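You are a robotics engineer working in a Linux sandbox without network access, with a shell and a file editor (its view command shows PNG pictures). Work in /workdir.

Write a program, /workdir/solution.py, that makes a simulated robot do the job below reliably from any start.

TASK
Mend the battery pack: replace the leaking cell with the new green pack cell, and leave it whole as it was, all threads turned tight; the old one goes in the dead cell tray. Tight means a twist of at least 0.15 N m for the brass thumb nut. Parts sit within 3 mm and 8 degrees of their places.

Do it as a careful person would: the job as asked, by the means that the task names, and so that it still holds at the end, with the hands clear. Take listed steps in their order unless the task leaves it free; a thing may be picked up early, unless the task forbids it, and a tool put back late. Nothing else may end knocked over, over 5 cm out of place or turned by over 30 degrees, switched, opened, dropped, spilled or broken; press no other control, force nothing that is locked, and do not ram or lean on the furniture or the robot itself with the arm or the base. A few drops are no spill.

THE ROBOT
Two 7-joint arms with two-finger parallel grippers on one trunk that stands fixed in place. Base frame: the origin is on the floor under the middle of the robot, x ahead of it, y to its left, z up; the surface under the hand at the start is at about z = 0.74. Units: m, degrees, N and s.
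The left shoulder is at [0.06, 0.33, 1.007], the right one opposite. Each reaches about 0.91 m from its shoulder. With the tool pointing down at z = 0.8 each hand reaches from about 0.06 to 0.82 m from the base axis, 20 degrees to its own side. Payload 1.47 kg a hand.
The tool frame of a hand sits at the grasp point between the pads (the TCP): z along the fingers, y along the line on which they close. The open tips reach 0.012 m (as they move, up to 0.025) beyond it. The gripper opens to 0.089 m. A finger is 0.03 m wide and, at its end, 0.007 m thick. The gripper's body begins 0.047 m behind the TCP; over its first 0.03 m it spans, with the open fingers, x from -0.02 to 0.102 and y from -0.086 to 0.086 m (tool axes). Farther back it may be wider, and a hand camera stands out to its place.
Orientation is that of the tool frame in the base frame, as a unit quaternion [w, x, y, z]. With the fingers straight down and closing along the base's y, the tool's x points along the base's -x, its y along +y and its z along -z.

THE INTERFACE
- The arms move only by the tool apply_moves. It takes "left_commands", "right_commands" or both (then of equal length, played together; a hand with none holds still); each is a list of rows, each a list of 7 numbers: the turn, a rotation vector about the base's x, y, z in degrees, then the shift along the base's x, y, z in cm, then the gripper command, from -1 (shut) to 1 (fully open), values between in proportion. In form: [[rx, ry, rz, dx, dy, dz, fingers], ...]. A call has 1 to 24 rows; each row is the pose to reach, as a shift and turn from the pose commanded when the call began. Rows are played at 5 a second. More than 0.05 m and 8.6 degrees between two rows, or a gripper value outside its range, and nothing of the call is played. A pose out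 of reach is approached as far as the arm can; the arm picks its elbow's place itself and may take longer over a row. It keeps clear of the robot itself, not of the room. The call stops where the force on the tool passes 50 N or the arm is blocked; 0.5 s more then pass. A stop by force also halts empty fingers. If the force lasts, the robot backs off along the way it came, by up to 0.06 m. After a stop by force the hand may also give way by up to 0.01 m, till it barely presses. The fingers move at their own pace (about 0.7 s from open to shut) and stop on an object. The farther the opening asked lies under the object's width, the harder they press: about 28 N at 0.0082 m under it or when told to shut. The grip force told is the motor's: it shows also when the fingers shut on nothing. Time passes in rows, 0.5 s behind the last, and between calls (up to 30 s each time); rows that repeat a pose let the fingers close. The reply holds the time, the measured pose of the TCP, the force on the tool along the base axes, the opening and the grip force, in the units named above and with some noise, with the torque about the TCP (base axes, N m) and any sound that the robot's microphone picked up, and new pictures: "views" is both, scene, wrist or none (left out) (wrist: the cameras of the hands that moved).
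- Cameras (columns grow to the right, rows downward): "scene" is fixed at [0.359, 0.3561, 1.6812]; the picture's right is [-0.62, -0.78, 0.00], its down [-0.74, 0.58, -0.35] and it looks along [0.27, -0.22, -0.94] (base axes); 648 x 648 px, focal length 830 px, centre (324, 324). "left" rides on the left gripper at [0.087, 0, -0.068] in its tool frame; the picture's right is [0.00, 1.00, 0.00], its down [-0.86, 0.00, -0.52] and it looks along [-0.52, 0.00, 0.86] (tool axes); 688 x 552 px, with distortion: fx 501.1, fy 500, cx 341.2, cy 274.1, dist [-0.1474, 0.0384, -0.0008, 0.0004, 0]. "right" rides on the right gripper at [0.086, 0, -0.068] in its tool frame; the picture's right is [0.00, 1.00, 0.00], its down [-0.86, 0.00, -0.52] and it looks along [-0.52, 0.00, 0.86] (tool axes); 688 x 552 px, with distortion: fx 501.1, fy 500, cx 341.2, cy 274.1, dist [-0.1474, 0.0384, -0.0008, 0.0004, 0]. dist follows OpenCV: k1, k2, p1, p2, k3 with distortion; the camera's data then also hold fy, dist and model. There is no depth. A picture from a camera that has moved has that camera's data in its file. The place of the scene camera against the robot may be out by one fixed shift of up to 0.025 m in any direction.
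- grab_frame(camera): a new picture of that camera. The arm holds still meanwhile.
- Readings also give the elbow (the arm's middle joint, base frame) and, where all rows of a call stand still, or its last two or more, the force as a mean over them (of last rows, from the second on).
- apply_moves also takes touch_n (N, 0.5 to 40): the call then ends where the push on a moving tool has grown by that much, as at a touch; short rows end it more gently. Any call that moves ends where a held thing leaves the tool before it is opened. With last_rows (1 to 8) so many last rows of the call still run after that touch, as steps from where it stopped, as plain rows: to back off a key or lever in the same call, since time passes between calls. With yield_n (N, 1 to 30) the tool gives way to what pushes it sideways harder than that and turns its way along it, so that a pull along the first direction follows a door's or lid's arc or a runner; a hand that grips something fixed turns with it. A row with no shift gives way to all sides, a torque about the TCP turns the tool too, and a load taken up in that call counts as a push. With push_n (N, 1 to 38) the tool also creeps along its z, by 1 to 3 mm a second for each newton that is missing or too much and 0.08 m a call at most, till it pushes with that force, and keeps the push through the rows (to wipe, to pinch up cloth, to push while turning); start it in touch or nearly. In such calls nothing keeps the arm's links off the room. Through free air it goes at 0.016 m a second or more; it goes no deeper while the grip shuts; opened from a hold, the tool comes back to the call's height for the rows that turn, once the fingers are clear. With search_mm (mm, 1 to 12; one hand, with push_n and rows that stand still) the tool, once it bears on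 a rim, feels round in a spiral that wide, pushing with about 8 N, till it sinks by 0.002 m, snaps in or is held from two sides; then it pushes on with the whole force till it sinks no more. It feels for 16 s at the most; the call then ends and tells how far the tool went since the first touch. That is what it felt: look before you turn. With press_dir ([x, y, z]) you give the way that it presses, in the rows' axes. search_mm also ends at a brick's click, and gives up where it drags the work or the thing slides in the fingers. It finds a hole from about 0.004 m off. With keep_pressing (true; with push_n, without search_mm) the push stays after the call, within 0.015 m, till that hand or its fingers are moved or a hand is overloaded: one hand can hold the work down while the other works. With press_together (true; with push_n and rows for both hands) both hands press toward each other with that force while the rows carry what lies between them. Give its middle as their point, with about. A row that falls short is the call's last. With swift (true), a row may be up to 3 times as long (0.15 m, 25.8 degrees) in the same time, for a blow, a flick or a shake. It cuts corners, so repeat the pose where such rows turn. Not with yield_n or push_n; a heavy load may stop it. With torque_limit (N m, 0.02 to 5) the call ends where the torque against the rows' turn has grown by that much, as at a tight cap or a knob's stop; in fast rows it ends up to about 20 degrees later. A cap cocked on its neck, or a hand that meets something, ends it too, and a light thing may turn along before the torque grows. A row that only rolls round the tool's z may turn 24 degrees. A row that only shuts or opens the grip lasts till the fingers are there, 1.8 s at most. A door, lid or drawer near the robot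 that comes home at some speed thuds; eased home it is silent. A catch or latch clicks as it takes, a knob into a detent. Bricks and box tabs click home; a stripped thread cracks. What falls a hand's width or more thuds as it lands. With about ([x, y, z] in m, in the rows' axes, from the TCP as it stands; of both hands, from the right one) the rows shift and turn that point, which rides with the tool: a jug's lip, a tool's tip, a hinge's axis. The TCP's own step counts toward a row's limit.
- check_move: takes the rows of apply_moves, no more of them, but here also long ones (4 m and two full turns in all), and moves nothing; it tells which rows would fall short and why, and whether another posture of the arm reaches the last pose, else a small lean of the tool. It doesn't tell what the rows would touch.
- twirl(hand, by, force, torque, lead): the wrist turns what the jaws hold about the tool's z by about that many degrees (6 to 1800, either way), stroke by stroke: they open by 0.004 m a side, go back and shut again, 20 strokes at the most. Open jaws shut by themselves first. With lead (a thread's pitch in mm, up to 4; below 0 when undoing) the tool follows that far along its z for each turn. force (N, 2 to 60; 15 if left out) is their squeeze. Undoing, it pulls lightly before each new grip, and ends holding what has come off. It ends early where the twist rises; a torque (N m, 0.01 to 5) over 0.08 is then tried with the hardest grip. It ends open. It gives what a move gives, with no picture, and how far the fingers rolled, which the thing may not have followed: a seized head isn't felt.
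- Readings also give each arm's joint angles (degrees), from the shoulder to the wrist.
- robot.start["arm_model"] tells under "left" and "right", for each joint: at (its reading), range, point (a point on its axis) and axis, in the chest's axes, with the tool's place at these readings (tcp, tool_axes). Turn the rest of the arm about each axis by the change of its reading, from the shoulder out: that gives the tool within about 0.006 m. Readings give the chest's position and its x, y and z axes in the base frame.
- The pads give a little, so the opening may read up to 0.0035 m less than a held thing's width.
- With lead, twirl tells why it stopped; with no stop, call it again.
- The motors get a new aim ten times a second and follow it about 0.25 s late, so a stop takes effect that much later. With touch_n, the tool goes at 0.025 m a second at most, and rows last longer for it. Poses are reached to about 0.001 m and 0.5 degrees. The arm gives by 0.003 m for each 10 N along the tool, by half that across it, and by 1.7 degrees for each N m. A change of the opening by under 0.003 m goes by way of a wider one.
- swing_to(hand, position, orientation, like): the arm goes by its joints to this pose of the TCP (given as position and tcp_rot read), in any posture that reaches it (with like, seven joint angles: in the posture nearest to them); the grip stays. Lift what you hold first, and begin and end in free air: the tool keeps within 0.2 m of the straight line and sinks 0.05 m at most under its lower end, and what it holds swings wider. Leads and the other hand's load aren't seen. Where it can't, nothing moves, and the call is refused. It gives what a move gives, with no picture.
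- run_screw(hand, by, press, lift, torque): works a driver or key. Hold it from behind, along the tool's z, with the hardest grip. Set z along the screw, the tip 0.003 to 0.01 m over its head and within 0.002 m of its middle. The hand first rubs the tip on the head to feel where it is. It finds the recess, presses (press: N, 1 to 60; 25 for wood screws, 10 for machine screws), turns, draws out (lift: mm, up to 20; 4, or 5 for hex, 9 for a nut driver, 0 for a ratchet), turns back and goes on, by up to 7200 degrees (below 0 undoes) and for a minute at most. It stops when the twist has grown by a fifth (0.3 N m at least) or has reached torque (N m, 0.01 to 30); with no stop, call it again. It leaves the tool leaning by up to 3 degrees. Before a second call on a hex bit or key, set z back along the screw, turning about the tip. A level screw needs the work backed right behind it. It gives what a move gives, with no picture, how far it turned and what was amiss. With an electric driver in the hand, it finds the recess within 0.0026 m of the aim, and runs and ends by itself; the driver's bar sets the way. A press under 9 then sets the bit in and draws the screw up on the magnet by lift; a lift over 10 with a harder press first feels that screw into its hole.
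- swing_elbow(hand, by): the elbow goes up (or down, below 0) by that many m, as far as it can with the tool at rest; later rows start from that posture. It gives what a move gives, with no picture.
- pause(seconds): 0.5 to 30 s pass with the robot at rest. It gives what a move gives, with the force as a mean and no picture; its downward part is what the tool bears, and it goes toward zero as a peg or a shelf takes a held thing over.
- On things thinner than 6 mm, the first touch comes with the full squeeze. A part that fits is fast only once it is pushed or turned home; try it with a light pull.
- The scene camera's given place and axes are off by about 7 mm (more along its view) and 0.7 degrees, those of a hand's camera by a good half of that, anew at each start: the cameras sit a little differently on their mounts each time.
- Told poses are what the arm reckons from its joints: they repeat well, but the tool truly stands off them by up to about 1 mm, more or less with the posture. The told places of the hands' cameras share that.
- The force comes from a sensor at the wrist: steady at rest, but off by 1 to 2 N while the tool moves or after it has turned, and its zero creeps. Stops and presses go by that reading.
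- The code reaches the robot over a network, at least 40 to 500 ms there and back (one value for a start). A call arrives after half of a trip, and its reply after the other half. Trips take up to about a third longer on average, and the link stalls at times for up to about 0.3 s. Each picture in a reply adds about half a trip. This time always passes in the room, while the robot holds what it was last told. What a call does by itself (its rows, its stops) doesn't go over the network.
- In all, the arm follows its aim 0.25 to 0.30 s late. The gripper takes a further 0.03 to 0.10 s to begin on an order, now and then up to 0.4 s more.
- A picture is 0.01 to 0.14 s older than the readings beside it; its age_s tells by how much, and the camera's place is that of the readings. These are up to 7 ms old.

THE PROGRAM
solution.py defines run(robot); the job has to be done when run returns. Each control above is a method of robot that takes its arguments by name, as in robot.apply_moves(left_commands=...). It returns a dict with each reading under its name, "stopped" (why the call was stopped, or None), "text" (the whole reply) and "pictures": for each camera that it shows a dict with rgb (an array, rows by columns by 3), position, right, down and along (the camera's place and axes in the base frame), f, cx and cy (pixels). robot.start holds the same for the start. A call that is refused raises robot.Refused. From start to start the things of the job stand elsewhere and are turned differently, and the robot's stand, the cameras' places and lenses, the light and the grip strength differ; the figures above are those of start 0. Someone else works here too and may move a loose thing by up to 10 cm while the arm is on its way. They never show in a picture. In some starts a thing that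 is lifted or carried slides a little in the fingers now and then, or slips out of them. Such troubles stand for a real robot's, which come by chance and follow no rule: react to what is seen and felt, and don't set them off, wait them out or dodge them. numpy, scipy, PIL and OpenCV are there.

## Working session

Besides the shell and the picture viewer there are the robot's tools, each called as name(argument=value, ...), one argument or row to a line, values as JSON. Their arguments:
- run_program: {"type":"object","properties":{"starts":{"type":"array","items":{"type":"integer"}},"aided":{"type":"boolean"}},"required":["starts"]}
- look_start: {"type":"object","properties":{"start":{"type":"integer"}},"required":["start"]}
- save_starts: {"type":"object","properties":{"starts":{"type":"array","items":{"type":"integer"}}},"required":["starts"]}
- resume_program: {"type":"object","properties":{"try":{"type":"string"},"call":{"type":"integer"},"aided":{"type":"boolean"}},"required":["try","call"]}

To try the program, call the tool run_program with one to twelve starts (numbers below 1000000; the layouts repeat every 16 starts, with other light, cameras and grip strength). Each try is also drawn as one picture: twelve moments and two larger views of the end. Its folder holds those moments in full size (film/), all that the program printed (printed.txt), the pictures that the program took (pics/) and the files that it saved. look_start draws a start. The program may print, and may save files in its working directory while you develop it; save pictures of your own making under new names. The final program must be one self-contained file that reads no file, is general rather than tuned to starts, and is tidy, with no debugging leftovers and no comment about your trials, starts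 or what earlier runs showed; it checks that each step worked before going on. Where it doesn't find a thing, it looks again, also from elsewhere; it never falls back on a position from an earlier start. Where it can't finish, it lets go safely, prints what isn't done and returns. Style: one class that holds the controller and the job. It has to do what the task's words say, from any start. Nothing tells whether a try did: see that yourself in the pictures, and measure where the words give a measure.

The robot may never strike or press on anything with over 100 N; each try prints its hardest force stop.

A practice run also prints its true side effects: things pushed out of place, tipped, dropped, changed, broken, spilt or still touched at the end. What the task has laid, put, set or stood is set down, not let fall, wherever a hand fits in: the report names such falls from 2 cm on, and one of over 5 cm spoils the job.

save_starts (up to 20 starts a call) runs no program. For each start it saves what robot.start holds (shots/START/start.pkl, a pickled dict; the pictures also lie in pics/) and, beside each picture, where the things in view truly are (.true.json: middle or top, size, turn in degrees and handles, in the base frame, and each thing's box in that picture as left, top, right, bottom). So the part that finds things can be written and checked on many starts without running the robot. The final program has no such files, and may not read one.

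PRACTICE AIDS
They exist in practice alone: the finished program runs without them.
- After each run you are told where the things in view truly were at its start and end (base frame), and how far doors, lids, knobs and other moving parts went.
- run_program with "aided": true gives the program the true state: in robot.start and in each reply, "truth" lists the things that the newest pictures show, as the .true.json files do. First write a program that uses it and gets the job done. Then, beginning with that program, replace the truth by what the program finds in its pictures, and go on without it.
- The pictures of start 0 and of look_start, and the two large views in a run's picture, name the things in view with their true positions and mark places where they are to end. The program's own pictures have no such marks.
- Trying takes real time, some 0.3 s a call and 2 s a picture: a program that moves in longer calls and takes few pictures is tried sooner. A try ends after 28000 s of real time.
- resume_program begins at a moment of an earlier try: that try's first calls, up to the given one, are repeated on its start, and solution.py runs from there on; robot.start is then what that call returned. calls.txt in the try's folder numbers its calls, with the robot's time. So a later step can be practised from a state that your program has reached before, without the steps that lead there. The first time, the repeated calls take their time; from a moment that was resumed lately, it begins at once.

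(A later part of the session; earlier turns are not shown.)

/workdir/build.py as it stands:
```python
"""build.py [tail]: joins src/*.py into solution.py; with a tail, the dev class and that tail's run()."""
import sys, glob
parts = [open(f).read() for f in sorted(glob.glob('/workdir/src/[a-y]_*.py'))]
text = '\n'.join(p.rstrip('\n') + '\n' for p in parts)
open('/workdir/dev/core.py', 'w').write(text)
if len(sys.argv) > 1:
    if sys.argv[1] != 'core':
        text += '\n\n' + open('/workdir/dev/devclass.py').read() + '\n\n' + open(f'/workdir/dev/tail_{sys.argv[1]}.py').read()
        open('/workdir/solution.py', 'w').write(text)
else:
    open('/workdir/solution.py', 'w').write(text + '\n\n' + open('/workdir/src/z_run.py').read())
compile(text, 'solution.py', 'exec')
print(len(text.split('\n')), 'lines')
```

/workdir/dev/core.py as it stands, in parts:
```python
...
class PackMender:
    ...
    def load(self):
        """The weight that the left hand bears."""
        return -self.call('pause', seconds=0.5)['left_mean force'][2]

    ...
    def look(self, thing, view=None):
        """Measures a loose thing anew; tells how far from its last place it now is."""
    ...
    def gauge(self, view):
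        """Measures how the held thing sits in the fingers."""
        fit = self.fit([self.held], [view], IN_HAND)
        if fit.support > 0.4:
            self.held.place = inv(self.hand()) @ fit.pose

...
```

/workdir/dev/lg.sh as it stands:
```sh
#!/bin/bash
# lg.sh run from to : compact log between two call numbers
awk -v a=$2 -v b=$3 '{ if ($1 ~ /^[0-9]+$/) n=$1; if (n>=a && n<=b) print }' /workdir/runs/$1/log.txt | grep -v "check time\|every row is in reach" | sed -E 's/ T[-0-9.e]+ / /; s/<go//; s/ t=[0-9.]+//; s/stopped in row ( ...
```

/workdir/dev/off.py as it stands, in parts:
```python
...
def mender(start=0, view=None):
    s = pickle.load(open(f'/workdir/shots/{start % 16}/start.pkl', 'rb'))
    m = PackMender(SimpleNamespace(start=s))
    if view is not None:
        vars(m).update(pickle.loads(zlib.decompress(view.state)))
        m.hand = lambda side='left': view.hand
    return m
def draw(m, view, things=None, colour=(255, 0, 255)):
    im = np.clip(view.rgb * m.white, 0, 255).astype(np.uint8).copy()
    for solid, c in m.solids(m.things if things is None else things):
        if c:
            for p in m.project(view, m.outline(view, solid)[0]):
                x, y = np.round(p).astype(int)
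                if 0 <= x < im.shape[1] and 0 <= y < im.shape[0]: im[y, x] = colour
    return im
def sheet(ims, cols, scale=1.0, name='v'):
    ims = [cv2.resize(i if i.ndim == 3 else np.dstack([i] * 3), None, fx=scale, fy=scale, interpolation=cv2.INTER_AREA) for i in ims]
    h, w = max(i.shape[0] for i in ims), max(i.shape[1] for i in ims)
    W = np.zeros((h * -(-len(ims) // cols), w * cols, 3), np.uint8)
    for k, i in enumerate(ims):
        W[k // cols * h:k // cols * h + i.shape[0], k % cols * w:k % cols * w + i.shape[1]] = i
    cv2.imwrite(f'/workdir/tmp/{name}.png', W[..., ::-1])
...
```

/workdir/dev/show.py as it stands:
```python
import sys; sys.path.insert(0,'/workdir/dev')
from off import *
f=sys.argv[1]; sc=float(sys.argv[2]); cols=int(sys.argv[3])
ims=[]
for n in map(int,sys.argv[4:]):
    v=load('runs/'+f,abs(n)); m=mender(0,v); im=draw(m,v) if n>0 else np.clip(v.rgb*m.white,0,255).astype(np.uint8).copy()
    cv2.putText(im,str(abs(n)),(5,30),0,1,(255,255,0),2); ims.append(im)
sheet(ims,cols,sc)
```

View /workdir/runs/023_start3/film.png

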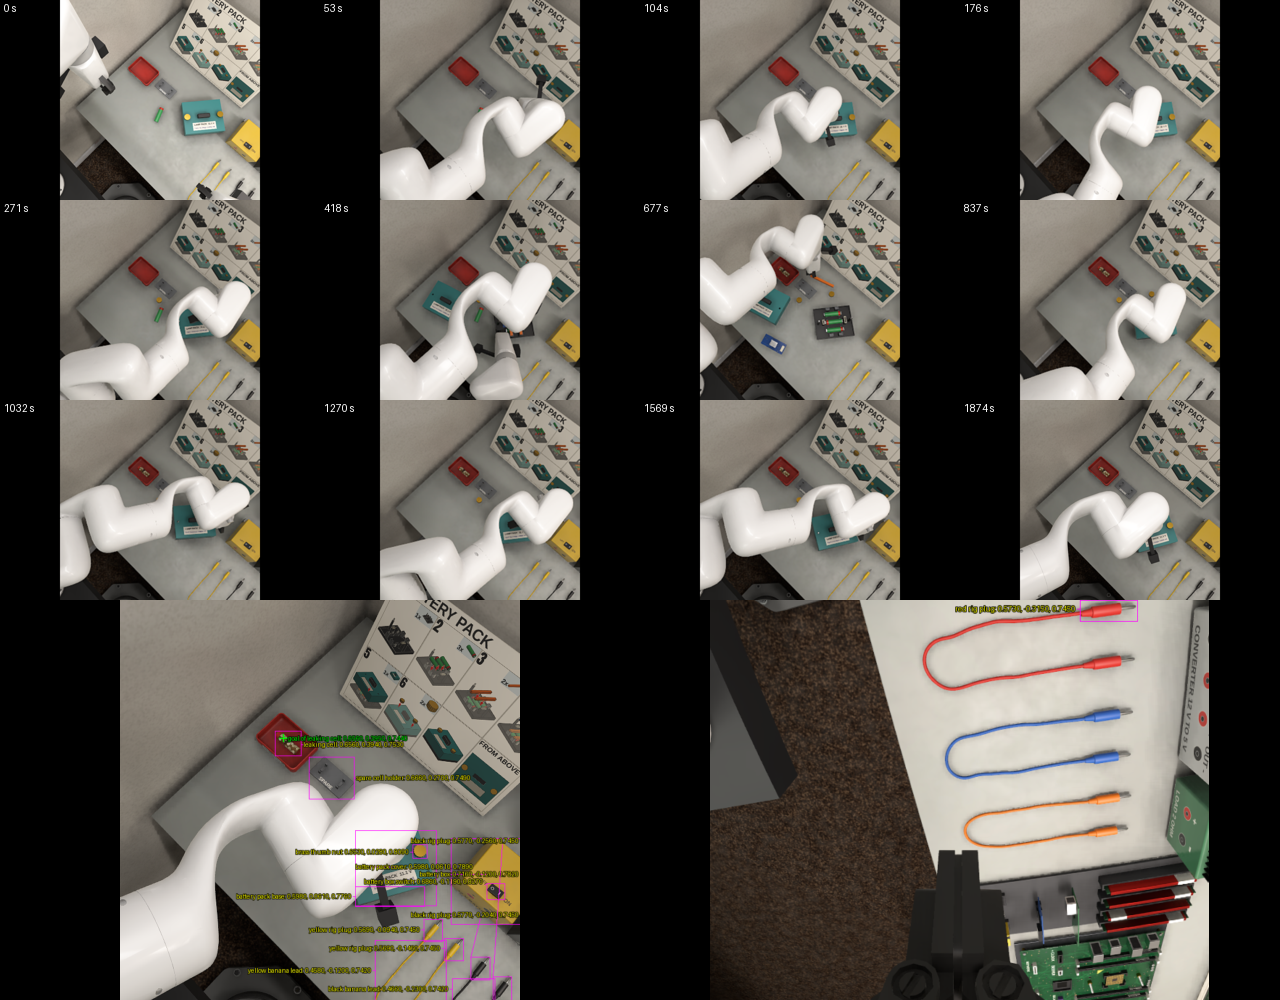

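```bash
cd /workdir && for d in runs/0{16,17,18,19,20,21,22,23}*; do [ -f $d/log.txt ] && echo "$d $(grep -c '== STEP' $d/log.txt) steps; $(grep 'slipped\|left the tool' $d/log.txt | cut -c1-60 | tr '\n' ';')"; done; grep -h "fit .*(hand)" runs/02[0-3]*/log.txt | awk '{print}' | sed -E 's/\[[-0-9. |]+\] sup/sup/' | awk '{ if ($0 ~ /d \[/) print }' | cut -c1-120 | head -90
```

```text
runs/021_start0 0 steps; 
runs/021_start1 0 steps; 
runs/021_start10 0 steps; 
runs/021_start11 0 steps; 
runs/021_start2 0 steps; 
runs/021_start3 0 steps; 
runs/021_start4 0 steps; 
runs/021_start5 0 steps; 
runs/021_start6 0 steps; 
runs/021_start7 0 steps; 
runs/021_start8 0 steps; 
runs/021_start9 0 steps; 
runs/022_start0 6 steps; 
runs/022_start3 4 steps; 
runs/023_start0 11 steps; 
runs/023_start10 7 steps; 181 t=365.7 move<lift_off<remove<take_off [6] l[0.6273 0.206;TROUBLE the cover slipped out of the fingers;
runs/023_start3 18 steps; 111 t=203.6 move<travel<set_down<park [14] l[0.6896 0.1611 0;TROUBLE the thumb nut slipped out of the fingers;
runs/023_start6 20 steps; 
   fit thumb nut(hand) v[29] sup 0.66 seen 0.50 d [0.0078 0.0003 -0.0012 | 0.0 2.4 -0.0]
   fit thumb nut(hand) v[42] sup 0.36 seen 0.51 d [0.0068 0.0000 -0.0004 | 0.0 2.3 -0.0]
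   fit cover(hand) v[45] sup 0.54 seen 0.64 d [0.0006 0.0011 0.0006 | -0.1 -0.2 -0.1]
   fit thumb nut(hand) v[29] sup 0.57 seen 0.51 d [0.0073 -0.0002 -0.0019 | -0.0 1.9 0.0]
   fit thumb nut(hand) v[13] sup 0.70 seen 0.58 d [0.0011 0.0003 0.0005 | 0.0 -0.1 -0.1]
   fit thumb nut(hand) v[16] sup 0.61 seen 0.58 d [0.0013 0.0002 -0.0005 | 0.0 0.1 -0.0]
   fit cover(hand) v[19] sup 0.65 seen 0.62 d [-0.0003 0.0008 0.0009 | 0.0 0.1 -0.0]
   fit board(hand) v[23] sup 0.83 seen 0.55 d [-0.0007 0.0012 0.0010 | -0.2 0.1 -0.1]
   fit clamp bar(hand) v[26] sup 1.00 seen 0.43 d [0.0013 0.0001 0.0020 | 0.1 -0.8 -0.0]
   fit clamp bar(hand) v[29] sup 0.89 seen 0.43 d [0.0010 0.0002 0.0016 | 0.1 -0.7 -0.0]
   fit thumb nut(hand) v[13] sup 0.56 seen 0.61 d [0.0006 -0.0004 0.0000 | 0.0 -0.7 0.1]
   fit thumb nut(hand) v[16] sup 0.56 seen 0.63 d [0.0009 -0.0003 -0.0003 | -0.0 -0.3 0.1]
   fit thumb nut(hand) v[16] sup 0.76 seen 0.59 d [-0.0003 -0.0002 -0.0010 | 0.0 -0.8 0.0]
   fit thumb nut(hand) v[20] sup 0.50 seen 0.57 d [-0.0009 -0.0002 -0.0004 | -0.0 -0.5 0.0]
   fit cover(hand) v[23] sup 0.75 seen 0.62 d [-0.0001 -0.0011 -0.0002 | -0.0 -0.0 0.2]
   fit board(hand) v[27] sup 0.94 seen 0.55 d [-0.0004 -0.0007 0.0005 | 0.1 0.1 0.1]
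   fit clamp bar(hand) v[30] sup 0.99 seen 0.49 d [0.0011 0.0002 0.0011 | -0.1 -0.6 -0.0]
   fit clamp bar(hand) v[33] sup 0.89 seen 0.48 d [0.0012 -0.0000 0.0022 | -0.0 -0.6 -0.0]
   fit new cell(hand) v[47] sup 0.72 seen 0.52 d [0.0017 0.0004 0.0004 | -0.0 -0.6 -0.1]
   fit new cell(hand) v[48] sup 0.35 seen 0.46 d [-0.0002 0.0003 0.0005 | 0.1 -0.5 -0.1]
   fit clamp bar(hand) v[51] sup 0.83 seen 0.47 d [-0.0014 0.0001 0.0011 | -0.1 -0.7 -0.0]
   fit clamp bar(hand) v[52] sup 1.00 seen 0.49 d [0.0004 0.0001 0.0001 | -0.0 0.1 -0.0]
   fit clamp bar(hand) v[55] sup 1.00 seen 0.49 d [-0.0000 0.0000 0.0006 | -0.1 -0.5 0.0]
   fit clamp bar(hand) v[56] sup 1.00 seen 0.49 d [0.0000 0.0003 0.0004 | -0.0 -0.2 -0.0]
   fit board(hand) v[59] sup 0.95 seen 0.56 d [-0.0015 -0.0007 -0.0036 | 0.1 1.6 0.1]
   fit board(hand) v[60] sup 0.94 seen 0.50 d [0.0002 -0.0002 0.0003 | -0.1 -0.1 0.0]
   fit cover(hand) v[64] sup 0.61 seen 0.62 d [0.0034 -0.0009 -0.0002 | 0.1 -0.1 0.1]
   fit cover(hand) v[65] sup 0.62 seen 0.61 d [-0.0002 0.0001 0.0001 | -0.0 0.2 -0.1]
   fit cover(hand) v[66] sup 0.64 seen 0.61 d [0.0001 -0.0003 0.0002 | -0.1 -0.1 -0.1]
   fit cover(hand) v[67] sup 0.63 seen 0.60 d [0.0004 0.0003 -0.0001 | -0.0 -0.0 -0.1]
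   fit cover(hand) v[68] sup 0.62 seen 0.61 d [-0.0003 -0.0003 -0.0002 | 0.1 0.0 -0.0]
   fit cover(hand) v[69] sup 0.64 seen 0.62 d [-0.0002 0.0002 -0.0001 | -0.1 -0.1 0.0]
   fit cover(hand) v[70] sup 0.61 seen 0.61 d [0.0002 -0.0003 -0.0000 | 0.0 0.1 0.0]
   fit cover(hand) v[71] sup 0.64 seen 0.61 d [-0.0002 0.0001 0.0004 | -0.0 -0.0 0.0]
   fit cover(hand) v[72] sup 0.61 seen 0.61 d [-0.0003 0.0002 -0.0002 | 0.1 0.2 -0.0]
   fit cover(hand) v[73] sup 0.61 seen 0.61 d [0.0003 -0.0003 0.0001 | -0.0 -0.1 0.0]
   fit cover(hand) v[74] sup 0.62 seen 0.62 d [0.0002 -0.0000 -0.0003 | -0.0 -0.0 -0.0]
   fit cover(hand) v[75] sup 0.62 seen 0.61 d [-0.0002 0.0003 0.0001 | -0.0 -0.0 -0.1]
   fit cover(hand) v[76] sup 0.62 seen 0.62 d [-0.0004 -0.0002 0.0000 | -0.0 0.1 -0.0]
   fit cover(hand) v[80] sup 0.62 seen 0.62 d [0.0028 -0.0008 -0.0001 | 0.1 0.0 0.1]
   fit cover(hand) v[81] sup 0.65 seen 0.62 d [0.0000 -0.0003 0.0002 | -0.1 -0.1 -0.1]
   fit cover(hand) v[82] sup 0.61 seen 0.62 d [-0.0001 -0.0001 -0.0004 | 0.1 0.0 0.0]
   fit cover(hand) v[83] sup 0.63 seen 0.62 d [-0.0001 0.0001 0.0001 | -0.0 0.1 -0.1]
   fit cover(hand) v[84] sup 0.64 seen 0.62 d [-0.0000 0.0000 0.0001 | 0.0 -0.1 0.0]
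   fit cover(hand) v[85] sup 0.62 seen 0.62 d [0.0003 0.0000 0.0003 | -0.0 0.0 -0.0]
   fit thumb nut(hand) v[88] sup 0.70 seen 0.61 d [0.0003 -0.0002 -0.0004 | 0.0 -0.7 0.0]
   fit thumb nut(hand) v[89] sup 0.76 seen 0.61 d [0.0001 -0.0000 -0.0002 | 0.0 -0.6 -0.0]
   fit thumb nut(hand) v[96] sup 0.16 seen 0.62 d [-0.0019 0.0000 0.0004 | -0.0 -0.4 -0.0]
   fit thumb nut(hand) v[99] sup 0.68 seen 0.57 d [-0.0023 0.0001 -0.0001 | 0.0 0.6 -0.0]
   fit thumb nut(hand) v[100] sup 0.72 seen 0.56 d [-0.0001 0.0001 -0.0005 | 0.0 -0.3 -0.0]
   fit thumb nut(hand) v[104] sup 0.83 seen 0.59 d [-0.0018 0.0000 -0.0004 | 0.0 1.2 -0.0]
   fit thumb nut(hand) v[105] sup 0.71 seen 0.59 d [-0.0003 0.0001 -0.0004 | 0.0 0.9 -0.0]
   fit thumb nut(hand) v[111] sup 0.65 seen 0.60 d [0.0015 0.0001 -0.0020 | 0.0 0.5 -0.0]
   fit thumb nut(hand) v[112] sup 0.60 seen 0.61 d [0.0008 0.0002 -0.0008 | 0.0 -0.4 -0.0]
   fit thumb nut(hand) v[113] sup 0.63 seen 0.61 d [0.0010 0.0001 -0.0006 | 0.0 -0.5 -0.0]
   fit thumb nut(hand) v[114] sup 0.68 seen 0.62 d [-0.0001 0.0001 -0.0001 | 0.0 0.2 -0.0]
   fit thumb nut(hand) v[13] sup 0.54 seen 0.60 d [-0.0004 0.0003 -0.0003 | 0.0 0.8 -0.1]
   fit thumb nut(hand) v[16] sup 0.44 seen 0.59 d [0.0017 0.0003 -0.0025 | 0.0 -0.9 -0.1]
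   fit cover(hand) v[19] sup 0.58 seen 0.62 d [0.0015 0.0008 0.0001 | -0.1 0.1 0.1]
   fit board(hand) v[23] sup 0.93 seen 0.55 d [-0.0005 0.0005 0.0002 | -0.2 0.1 -0.0]
   fit clamp bar(hand) v[26] sup 1.00 seen 0.57 d [-0.0009 -0.0016 0.0001 | 0.0 0.3 0.3]
   fit clamp bar(hand) v[29] sup 0.85 seen 0.53 d [-0.0007 -0.0012 0.0006 | 0.1 0.1 0.2]
   fit new cell(hand) v[37] sup 0.52 seen 0.46 d [-0.0027 -0.0004 0.0001 | -0.0 -1.6 0.1]
   fit new cell(hand) v[38] sup 0.32 seen 0.44 d [0.0022 -0.0003 0.0008 | -0.0 1.7 0.1]
   fit clamp bar(hand) v[44] sup 0.88 seen 0.51 d [0.0014 -0.0010 0.0013 | 0.1 0.0 0.2]
   fit clamp bar(hand) v[45] sup 1.00 seen 0.55 d [0.0003 -0.0005 -0.0000 | -0.1 0.1 0.1]
   fit clamp bar(hand) v[48] sup 1.00 seen 0.53 d [-0.0012 -0.0013 0.0005 | 0.1 0.2 0.2]
   fit clamp bar(hand) v[49] sup 1.00 seen 0.54 d [-0.0004 -0.0001 0.0003 | -0.2 0.2 0.0]
   fit board(hand) v[52] sup 0.91 seen 0.55 d [-0.0005 0.0011 0.0006 | -0.4 0.0 -0.0]
   fit board(hand) v[53] sup 0.92 seen 0.50 d [-0.0002 -0.0004 0.0000 | 0.1 0.0 0.1]
   fit cover(hand) v[57] sup 0.38 seen 0.63 d [-0.0005 0.0002 0.0005 | -0.1 0.3 -0.2]
   fit cover(hand) v[58] sup 0.44 seen 0.63 d [0.0026 0.0002 -0.0000 | 0.0 -4.4 -0.1]
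   fit cover(hand) v[59] sup 0.48 seen 0.62 d [0.0010 0.0002 -0.0070 | -0.1 -1.6 -0.1]
   fit cover(hand) v[60] sup 0.86 seen 0.67 d [-0.0042 0.0001 -0.0045 | 0.0 4.8 0.1]
   fit thumb nut(hand) v[63] sup 0.54 seen 0.60 d [-0.0015 -0.0003 -0.0006 | 0.0 0.9 0.1]
   fit thumb nut(hand) v[64] sup 0.49 seen 0.60 d [0.0002 -0.0003 -0.0001 | 0.0 0.1 0.1]
   fit thumb nut(hand) v[65] sup 0.62 seen 0.61 d [0.0001 -0.0002 -0.0001 | 0.0 0.0 0.0]
   fit thumb nut(hand) v[66] sup 0.63 seen 0.61 d [-0.0000 -0.0001 0.0005 | -0.0 0.0 0.0]
   fit thumb nut(hand) v[67] sup 0.65 seen 0.61 d [0.0002 -0.0001 -0.0001 | 0.0 -0.0 0.0]
   fit thumb nut(hand) v[68] sup 0.56 seen 0.60 d [-0.0008 -0.0001 0.0000 | 0.0 -0.1 0.0]
   fit thumb nut(hand) v[69] sup 0.66 seen 0.63 d [0.0001 -0.0001 -0.0004 | 0.0 0.2 0.0]
   fit thumb nut(hand) v[70] sup 0.60 seen 0.61 d [0.0000 -0.0000 0.0004 | 0.0 0.1 0.0]
   fit thumb nut(hand) v[71] sup 0.66 seen 0.63 d [-0.0002 -0.0001 -0.0006 | 0.0 0.1 0.0]
   fit thumb nut(hand) v[72] sup 0.61 seen 0.63 d [0.0002 0.0000 0.0006 | 0.0 -0.2 -0.0]
   fit thumb nut(hand) v[73] sup 0.72 seen 0.61 d [0.0001 0.0000 0.0002 | 0.0 -0.3 -0.0]
   fit thumb nut(hand) v[74] sup 0.59 seen 0.62 d [0.0005 0.0000 -0.0001 | 0.0 0.0 -0.0]
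   fit thumb nut(hand) v[80] sup 0.52 seen 0.59 d [-0.0011 -0.0003 0.0000 | 0.0 0.1 0.1]
   fit thumb nut(hand) v[81] sup 0.51 seen 0.60 d [-0.0001 -0.0002 0.0004 | 0.0 0.8 0.0]
   fit thumb nut(hand) v[82] sup 0.60 seen 0.60 d [0.0001 -0.0003 -0.0002 | -0.0 -0.1 0.1]
   fit thumb nut(hand) v[83] sup 0.63 seen 0.60 d [0.0007 -0.0000 0.0001 | -0.0 0.0 -0.0]
```

```bash
cd /workdir && for d in runs/021_start{0,1,5,11} runs/022* runs/023*; do python - "$d" <<'E'
import sys,os,glob,time
d=sys.argv[1]
fs=sorted(glob.glob(d+'/v/*.png')+glob.glob(d+'/pics/*.png')+glob.glob(d+'/*.*'),key=os.path.getmtime)
f=lambda p:time.strftime('%H:%M:%S',time.gmtime(os.path.getmtime(p)))
n=len(open(d+'/calls.txt').read().split('\n'))
print(d,f(fs[0]),os.path.basename(fs[0]),f(fs[-1]),os.path.basename(fs[-1]),n, open(d+'/calls.txt').read().strip().split('\n')[-1][:60])
E
done; python - <<'E'
import pickle
v=pickle.load(open('/workdir/runs/023_start3/v/017.pkl','rb'))
for t in v['truth']: print(t)
v=pickle.load(open('/workdir/runs/023_start10/v/019.pkl','rb'))
for t in v['truth']: print(t)
E
python dev/show.py 023_start3 1.0 2 -17 -112
```

```text
runs/021_start0 00:00:00 025_left.png 07:02:51 log.txt 23 22 36.5 s grab_frame
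runs/021_start1 00:00:00 025_left.png 07:03:54 log.txt 23 22 34.5 s grab_frame
runs/021_start5 00:00:00 025_left.png 07:03:57 log.txt 23 22 42.2 s grab_frame
runs/021_start11 00:00:00 025_left.png 07:02:49 log.txt 23 22 34.6 s grab_frame
runs/022_start0 00:00:00 265_left.png 07:35:14 printed.txt 437 436 618.4 s apply_moves
runs/022_start3 00:00:00 088_left.png 07:29:18 printed.txt 265 264 367.4 s apply_moves
runs/023_start0 00:00:00 312_left.png 08:30:27 printed.txt 445 444 758.0 s apply_moves
runs/023_start10 00:00:00 312_left.png 08:26:39 printed.txt 340 339 603.0 s apply_moves
runs/023_start3 00:00:00 1088_left.png 08:56:19 printed.txt 1048 1047 1873.8 s apply_moves
runs/023_start6 00:00:00 507_left.png 08:58:24 printed.txt 936 935 2006.5 s apply_moves
{'name': 'battery pack base', 'centre': [0.635, 0.085, 0.776], 'size': [0.154, 0.128, 0.072], 'yaw': -40.0, 'tilt': 0, 'foot_top_z': [0.74, 0.812]}
{'name': 'battery pack cover', 'centre': [0.635, 0.085, 0.789], 'size': [0.154, 0.128, 0.066], 'yaw': -40.0, 'tilt': 0, 'foot_top_z': [0.756, 0.822]}
{'name': 'green pack cell', 'centre': [0.56, 0.21, 0.749], 'size': [0.065, 0.018, 0.018], 'yaw': -159.0, 'tilt': 0, 'foot_top_z': [0.74, 0.758]}
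{'name': 'brass thumb nut', 'centre': [0.608, 0.254, 0.747], 'size': [0.024, 0.024, 0.015], 'yaw': 124.0, 'tilt': 180, 'foot_top_z': [0.74, 0.755]}
{'name': 'brass thumb nut', 'centre': [0.684, 0.044, 0.809], 'size': [0.024, 0.024, 0.015], 'yaw': -40.0, 'tilt': 0, 'foot_top_z': [0.802, 0.817]}
{'name': 'dead cell tray', 'top': [0.656, 0.395, 0.744], 'size': [0.112, 0.078], 'yaw': 90.0}
{'name': 'spare cell holder', 'centre': [0.666, 0.27, 0.749], 'size': [0.09, 0.05, 0.019], 'yaw': -90.0, 'tilt': 0, 'foot_top_z': [0.74, 0.759]}
{'name': 'battery pack leaflet', 'centre': [0.92, 0.184, 0.873], 'size': [0.42, 0.193, 0.265], 'yaw': -91.0, 'tilt': 0, 'foot_top_z': [0.74, 1.005]}
{'name': 'battery box switch', 'centre': [0.686, -0.119, 0.827], 'handles': [[0.686, -0.128, 0.833]], 'moves': 'turns', 'axis': [1.0, 0.0, 0.0], 'pivot': [0.686, -0.12, 0.825], 'now': -12.0, 'shut_open': [-12.0, 12.0]}
{'name': 'battery box', 'centre': [0.716, -0.12, 0.782], 'size': [0.115, 0.11, 0.085], 'yaw': -90.0, 'tilt': 0, 'foot_top_z': [0.74, 0.825]}
{'name': 'dead cell tray', 'centre': [0.656, 0.395, 0.752], 'size': [0.12, 0.085, 0.025], 'yaw': -90.0, 'tilt': 0, 'foot_top_z': [0.74, 0.765]}
{'name': 'yellow rig plug', 'centre': [0.569, -0.094, 0.745], 'size': [0.011, 0.011, 0.054], 'yaw': 90.0, 'tilt': 90, 'foot_top_z': [0.74, 0.751]}
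{'name': 'black banana lead', 'centre': [0.466, -0.23, 0.742], 'corners': [[0.404, -0.21, 0.742], [0.403, -0.252, 0.742], [0.552, -0.256, 0.745], [0.552, -0.204, 0.745]], 'top_z': 0.745}
{'name': 'red rig plug', 'centre': [0.573, -0.315, 0.745], 'size': [0.011, 0.011, 0.054], 'yaw': 90.0, 'tilt': 90, 'foot_top_z': [0.739, 0.752]}
{'name': 'black rig plug', 'centre': [0.577, -0.256, 0.745], 'size': [0.011, 0.011, 0.054], 'yaw': 90.0, 'tilt': 90, 'foot_top_z': [0.74, 0.751]}
{'name': 'yellow rig plug', 'centre': [0.569, -0.146, 0.745], 'size': [0.011, 0.011, 0.054], 'yaw': 90.0, 'tilt': 90, 'foot_top_z': [0.74, 0.751]}
{'name': 'battery pack base', 'centre': [0.628, 0.208, 0.776], 'size': [0.154, 0.128, 0.072], 'yaw': -104.0, 'tilt': 0, 'foot_top_z': [0.74, 0.812]}
{'name': 'battery pack cover', 'centre': [0.636, 0.208, 0.801], 'size': [0.154, 0.128, 0.066], 'yaw': -105.0, 'tilt': 11, 'foot_top_z': [0.756, 0.845]}
{'name': 'green pack cell', 'centre': [0.718, 0.523, 0.749], 'size': [0.065, 0.018, 0.018], 'yaw': -163.0, 'tilt': 0, 'foot_top_z': [0.74, 0.758]}
{'name': 'brass thumb nut', 'centre': [0.51, 0.232, 0.747], 'size': [0.024, 0.024, 0.015], 'yaw': 69.0, 'tilt': 0, 'foot_top_z': [0.74, 0.755]}
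{'name': 'brass thumb nut', 'centre': [0.491, 0.272, 0.747], 'size': [0.024, 0.024, 0.015], 'yaw': 115.0, 'tilt': 0, 'foot_top_z': [0.74, 0.755]}
{'name': 'dead cell tray', 'top': [0.822, 0.213, 0.744], 'size': [0.112, 0.078], 'yaw': 173.0}
{'name': 'dead cell tray', 'centre': [0.822, 0.213, 0.752], 'size': [0.12, 0.085, 0.025], 'yaw': -7.0, 'tilt': 0, 'foot_top_z': [0.74, 0.765]}
{'name': 'yellow rig plug', 'centre': [0.669, 0.006, 0.745], 'size': [0.011, 0.011, 0.054], 'yaw': 90.0, 'tilt': 90, 'foot_top_z': [0.74, 0.751]}
{'name': 'spare cell holder', 'centre': [0.766, 0.37, 0.749], 'size': [0.09, 0.05, 0.019], 'yaw': -90.0, 'tilt': 0, 'foot_top_z': [0.74, 0.759]}
{'name': 'battery box switch', 'centre': [0.786, -0.019, 0.827], 'handles': [[0.786, -0.027, 0.833]], 'moves': 'turns', 'axis': [1.0, 0.0, 0.0], 'pivot': [0.786, -0.02, 0.825], 'now': -12.0, 'shut_open': [-12.0, 12.0]}
{'name': 'yellow banana lead', 'centre': [0.558, -0.02, 0.742], 'corners': [[0.491, 0.0, 0.742], [0.49, -0.035, 0.742], [0.644, -0.046, 0.745], [0.644, 0.006, 0.745]], 'top_z': 0.745}
{'name': 'yellow rig plug', 'centre': [0.669, -0.046, 0.745], 'size': [0.011, 0.011, 0.054], 'yaw': 90.0, 'tilt': 90, 'foot_top_z': [0.74, 0.751]}
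{'name': 'battery box', 'centre': [0.816, -0.02, 0.782], 'size': [0.115, 0.11, 0.085], 'yaw': -90.0, 'tilt': 0, 'foot_top_z': [0.74, 0.825]}
{'name': 'black rig plug', 'centre': [0.677, -0.104, 0.745], 'size': [0.011, 0.011, 0.054], 'yaw': 90.0, 'tilt': 90, 'foot_top_z': [0.74, 0.751]}
{'name': 'battery pack leaflet', 'centre': [1.013, 0.262, 0.873], 'size': [0.42, 0.193, 0.265], 'yaw': -87.0, 'tilt': 0, 'foot_top_z': [0.74, 1.005]}
{'name': 'black banana lead', 'centre': [0.566, -0.13, 0.742], 'corners': [[0.504, -0.109, 0.742], [0.503, -0.152, 0.742], [0.652, -0.156, 0.745], [0.652, -0.104, 0.745]], 'top_z': 0.745}
```

View /workdir/tmp/v.png

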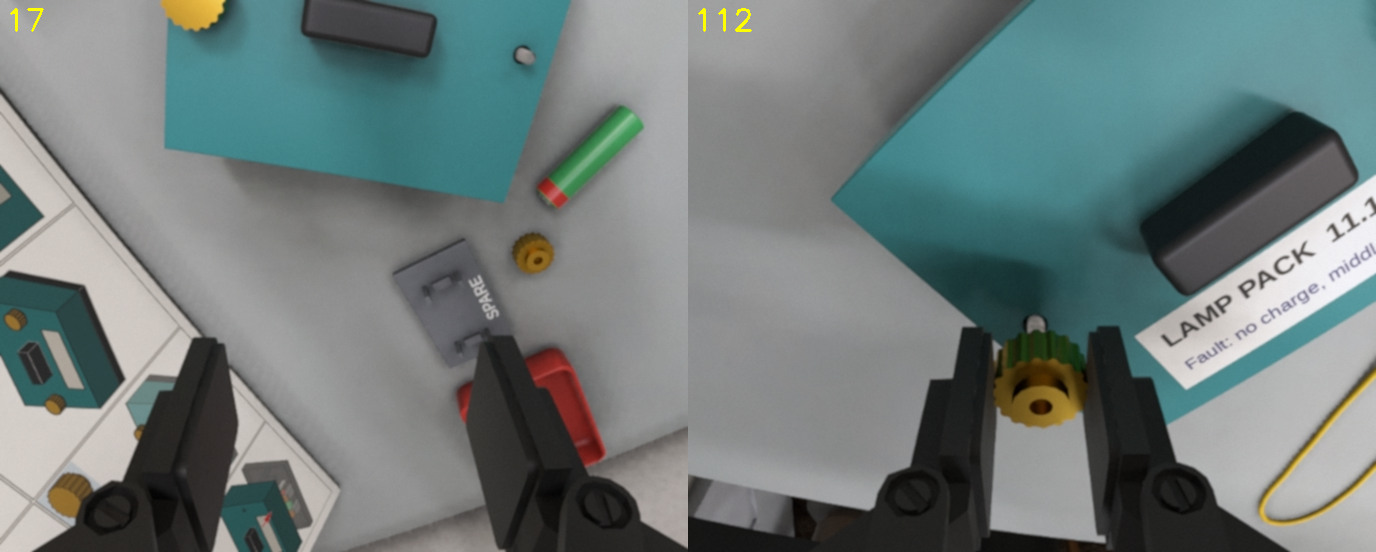

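```bash
cd /workdir && dev/lg.sh 023_start6 520 560 150 | grep -v "tuck\|check" | head -60; python - <<'E'
import sys; sys.path.insert(0,'dev')
from off import *
ims=[]
for run,n in (('023_start6',64),('023_start6',65),('023_start6',81),('023_start3',89)):
    v=load('runs/'+run,n); m=mender(0,v)
    m.held=[t for t in m.things if t.on=='hand'][0]
    m.gauge(v); m.look(m.base,v)
    im=draw(m,v)[200:470,200:490]; ims.append(cv2.resize(im,None,fx=2,fy=2,interpolation=cv2.INTER_NEAREST))
sheet(ims,2,1)
E
```

```text
520 move<settle<reach_for<pick_up [2] l[0.3129 0.2177 0.7676 | -30.3 0.1 0.1] F[-0.3, 0.0, -0.3] w0.046 sw23 j141,24,-106,165,48,31,140
521 move<settle<reach_for<pick_up [2] l[0.3113 0.2182 0.7688 | -30.1 -0.3 -0.3] F[0.0, 0.2, -0.4] w0.046 sw23 j142,24,-107,165,49,31,140
522 move<settle<reach_for<pick_up [2] l[0.3126 0.2183 0.7688 | -29.5 0.1 0.1] F[-0.1, 0.0, -0.3] w0.046 sw23 j142,24,-106,165,48,32,141
523 fingers<grip<pick_up<put_on [2] l[0.3126 0.2184 0.7688 | -29.5 0.1 0.1] F[0.1, -0.1, 0.5] w0.0236 sw23 j142,24,-106,165,48,32,141
524 move<pick_up<put_on [5] l[0.3129 0.2180 0.7989 | -29.5 0.1 0.1] F[-0.1, -0.1, -0.7] w0.0236 sw30 j149,33,-115,164,47,42,141
525 move<travel<seat<put_on [3] l[0.3128 0.2179 0.8498 | -29.5 0.1 0.1] F[-0.3, -0.2, -0.7] w0.0236 sw38 j154,44,-126,162,42,56,142
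526 move<travel<seat<put_on [3] l[0.3601 0.1912 0.8572 | -29.5 0.1 0.1] F[0.1, 0.0, -0.7] w0.0236 sw32 j143,34,-118,152,38,53,146
528 move<travel<seat<put_on [21] l[0.3596 0.1910 0.8562 | -165.2 0.0 0.0] F[0.1, -0.5, -0.8] w0.0236 sw21 j155,26,-128,153,28,47,18
529 move<travel<seat<put_on [3] l[0.4060 0.1646 0.8621 | -165.2 0.2 0.0] F[0.2, -0.6, -1.1] w0.0236 sw14 j144,15,-118,143,19,45,26
530 VIEW 63 aim<seat<put_on
   fit thumb nut(hand) v[63] [0.4049 0.1640 0.8332 | 14.8 0.8 0.0] sup 0.54 seen 0.60 d [-0.0015 -0.0003 -0.0006 | 0.0 0.9 0.1]
   fit pack(table) v[63] [0.4437 0.2163 0.7405 | -124.1 0.0 0.0] sup 0.69 seen 0.67 d [0.0003 0.0011 0.0000 | -0.1 0.0 0.0]
531 move<settle<seat<put_on [2] l[0.4089 0.1641 0.8637 | -165.2 1.0 0.0] F[0.3, -0.7, -0.8] w0.0236 sw14 j144,15,-118,143,18,45,26
532 move<creep<seat<put_on [5, 2.5] l[0.4080 0.1630 0.8459 | -165.2 1.0 0.0] F[-0.2, 0.2, -0.4] w0.0236 sw10 j142,11,-116,144,15,40,30
533 VIEW 64 aim<seat<put_on
   fit thumb nut(hand) v[64] [0.4075 0.1623 0.8169 | 14.8 0.1 0.1] sup 0.49 seen 0.60 d [0.0002 -0.0003 -0.0001 | 0.0 0.1 0.1]
   fit pack(table) v[64] [0.4438 0.2161 0.7405 | -124.2 0.0 0.0] sup 0.75 seen 0.59 d [0.0001 0.0001 0.0000 | -0.1 0.0 0.0]
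534 move<settle<seat<put_on [2] l[0.4087 0.1644 0.8450 | -165.2 1.0 0.0] F[-0.1, 0.0, -0.4] w0.0236 sw10 j142,11,-116,145,14,40,30
535 move<settle<seat<put_on [2] l[0.4077 0.1641 0.8457 | -165.1 1.0 0.0] F[0.0, 0.1, -0.3] w0.0236 sw11 j142,11,-116,145,15,40,29
536 feel<seat<put_on [16, 2.5] l[0.4078 0.1642 0.8406 | -165.2 1.0 0.0] F[-0.4, 0.0, 0.1] w0.0236 sw10 j141,10,-115,145,14,39,30 STOP r6 
537 move<seat<put_on [4] l[0.4079 0.1639 0.8638 | -165.1 1.1 0.1] F[0.0, -0.1, -0.5] w0.0236 sw14 j144,15,-118,143,18,45,26
538 move<travel<seat<put_on [2] l[0.4077 0.1638 0.8636 | -165.2 1.0 0.0] F[0.0, 0.0, -0.5] w0.0236 sw14 j144,15,-118,143,18,45,26
539 VIEW 65 aim<seat<put_on
   fit thumb nut(hand) v[65] [0.4074 0.1630 0.8345 | 14.8 0.1 0.1] sup 0.62 seen 0.61 d [0.0001 -0.0002 -0.0001 | 0.0 0.0 0.0]
   fit pack(table) v[65] [0.4438 0.2163 0.7405 | -124.1 0.0 0.0] sup 0.68 seen 0.67 d [-0.0002 -0.0000 0.0000 | 0.1 0.0 0.0]
540 move<creep<seat<put_on [5, 2.5] l[0.4089 0.1640 0.8451 | -164.7 1.5 0.6] F[-0.1, -0.1, -0.3] w0.0236 sw11 j141,12,-115,145,16,40,29
541 VIEW 66 aim<seat<put_on
   fit thumb nut(hand) v[66] [0.4089 0.1629 0.8165 | 15.3 -0.4 -0.4] sup 0.63 seen 0.61 d [-0.0000 -0.0001 0.0005 | -0.0 0.0 0.0]
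   fit pack(table) v[66] [0.4437 0.2164 0.7405 | -124.2 0.0 0.0] sup 0.86 seen 0.58 d [-0.0000 -0.0002 0.0000 | -0.1 0.0 0.0]
542 move<settle<seat<put_on [2] l[0.4080 0.1645 0.8454 | -165.2 1.0 0.0] F[-0.2, 0.0, -0.2] w0.0236 sw11 j141,12,-114,145,16,41,29
543 feel<seat<put_on [16, 2.5] l[0.4081 0.1647 0.8404 | -165.2 1.0 0.0] F[-0.6, 0.4, -0.2] w0.0236 sw10 j139,11,-113,145,15,40,30 STOP r6 
544 move<seat<put_on [4] l[0.4077 0.1647 0.8639 | -165.1 1.0 0.0] F[0.0, 0.0, -0.7] w0.0236 sw15 j143,16,-117,143,20,45,26
545 move<travel<seat<put_on [2] l[0.4066 0.1629 0.8626 | -165.2 1.0 0.0] F[0.0, 0.0, -0.5] w0.0236 sw15 j143,16,-117,144,20,45,26
546 VIEW 67 aim<seat<put_on
   fit thumb nut(hand) v[67] [0.4065 0.1620 0.8338 | 14.8 0.1 0.2] sup 0.65 seen 0.61 d [0.0002 -0.0001 -0.0001 | 0.0 -0.0 0.0]
   fit pack(table) v[67] [0.4438 0.2161 0.7405 | -124.1 0.0 0.0] sup 0.84 seen 0.67 d [0.0002 0.0003 0.0000 | 0.1 0.0 0.0]
547 move<settle<seat<put_on [2] l[0.4078 0.1635 0.8634 | -165.2 1.0 0.5] F[0.0, 0.0, -0.6] w0.0236 sw15 j143,16,-117,144,20,45,25
548 move<settle<seat<put_on [2] l[0.4066 0.1621 0.8634 | -165.2 1.5 -0.0] F[-0.1, 0.0, -0.7] w0.0236 sw16 j143,17,-117,144,20,45,26
549 move<settle<seat<put_on [2] l[0.4066 0.1634 0.8633 | -165.2 1.0 0.5] F[-0.2, 0.0, -0.7] w0.0236 sw15 j143,16,-117,144,21,45,25
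550 move<creep<seat<put_on [5, 2.5] l[0.4074 0.1631 0.8456 | -165.1 1.4 -0.0] F[0.1, -0.2, -0.3] w0.0236 sw13 j139,13,-113,145,17,41,28
551 VIEW 68 aim<seat<put_on
   fit thumb nut(hand) v[68] [0.4068 0.1620 0.8168 | 14.9 -0.4 0.3] sup 0.56 seen 0.60 d [-0.0008 -0.0001 0.0000 | 0.0 -0.1 0.0]
   fit pack(table) v[68] [0.4436 0.2160 0.7405 | -124.2 0.0 0.0] sup 0.92 seen 0.59 d [0.0003 -0.0001 0.0000 | -0.1 0.0 0.0]
552 feel<seat<put_on [16, 2.5] l[0.4077 0.1628 0.8408 | -165.1 1.4 -0.0] F[-0.2, 0.2, 0.6] w0.0236 sw12 j138,12,-111,145,16,39,29 STOP r6 
553 move<seat<put_on [4] l[0.4074 0.1626 0.8634 | -165.1 1.4 -0.0] F[0.0, 0.2, -0.4] w0.0236 sw16 j142,17,-116,144,21,45,25
554 move<travel<seat<put_on [2] l[0.4098 0.1657 0.8632 | -165.1 0.9 0.5] F[-0.1, 0.0, -0.3] w0.0236 sw15 j141,16,-116,143,21,45,24
555 VIEW 69 aim<seat<put_on
   fit thumb nut(hand) v[69] [0.4091 0.1642 0.8340 | 14.9 0.3 -0.2] sup 0.66 seen 0.63 d [0.0001 -0.0001 -0.0004 | 0.0 0.2 0.0]
   fit pack(table) v[69] [0.4436 0.2159 0.7405 | -124.1 0.0 0.0] sup 0.71 seen 0.67 d [0.0000 -0.0000 0.0000 | 0.1 0.0 0.0]
556 move<settle<seat<put_on [2] l[0.4087 0.1655 0.8640 | -165.1 1.4 -0.0] F[-0.1, 0.0, -0.4] w0.0236 sw16 j141,17,-116,144,21,45,25
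557 move<creep<seat<put_on [5, 2.5] l[0.4089 0.1658 0.8457 | -164.9 1.3 0.5] F[0.0, 0.0, -0.2] w0.0236 sw13 j138,14,-112,145,19,41,26
558 VIEW 70 aim<seat<put_on
   fit thumb nut(hand) v[70] [0.4085 0.1643 0.8169 | 15.1 -0.0 -0.3] sup 0.60 seen 0.61 d [0.0000 -0.0000 0.0004 | 0.0 0.1 0.0]
   fit pack(table) v[70] [0.4434 0.2162 0.7405 | -124.2 0.0 0.0] sup 0.92 seen 0.58 d [-0.0001 -0.0003 0.0000 | -0.1 0.0 0.0]
559 feel<seat<put_on [16, 2.5] l[0.4094 0.1655 0.8409 | -164.9 1.3 0.5] F[0.0, -0.4, -0.1] w0.0236 sw12 j137,12,-111,145,18,39,27 STOP r6 
560 move<seat<put_on [4] l[0.4093 0.1653 0.8634 | -164.9 1.3 0.5] F[0.0, 0.0, -0.7] w0.0236 sw17 j140,17,-115,144,22,45,24
```

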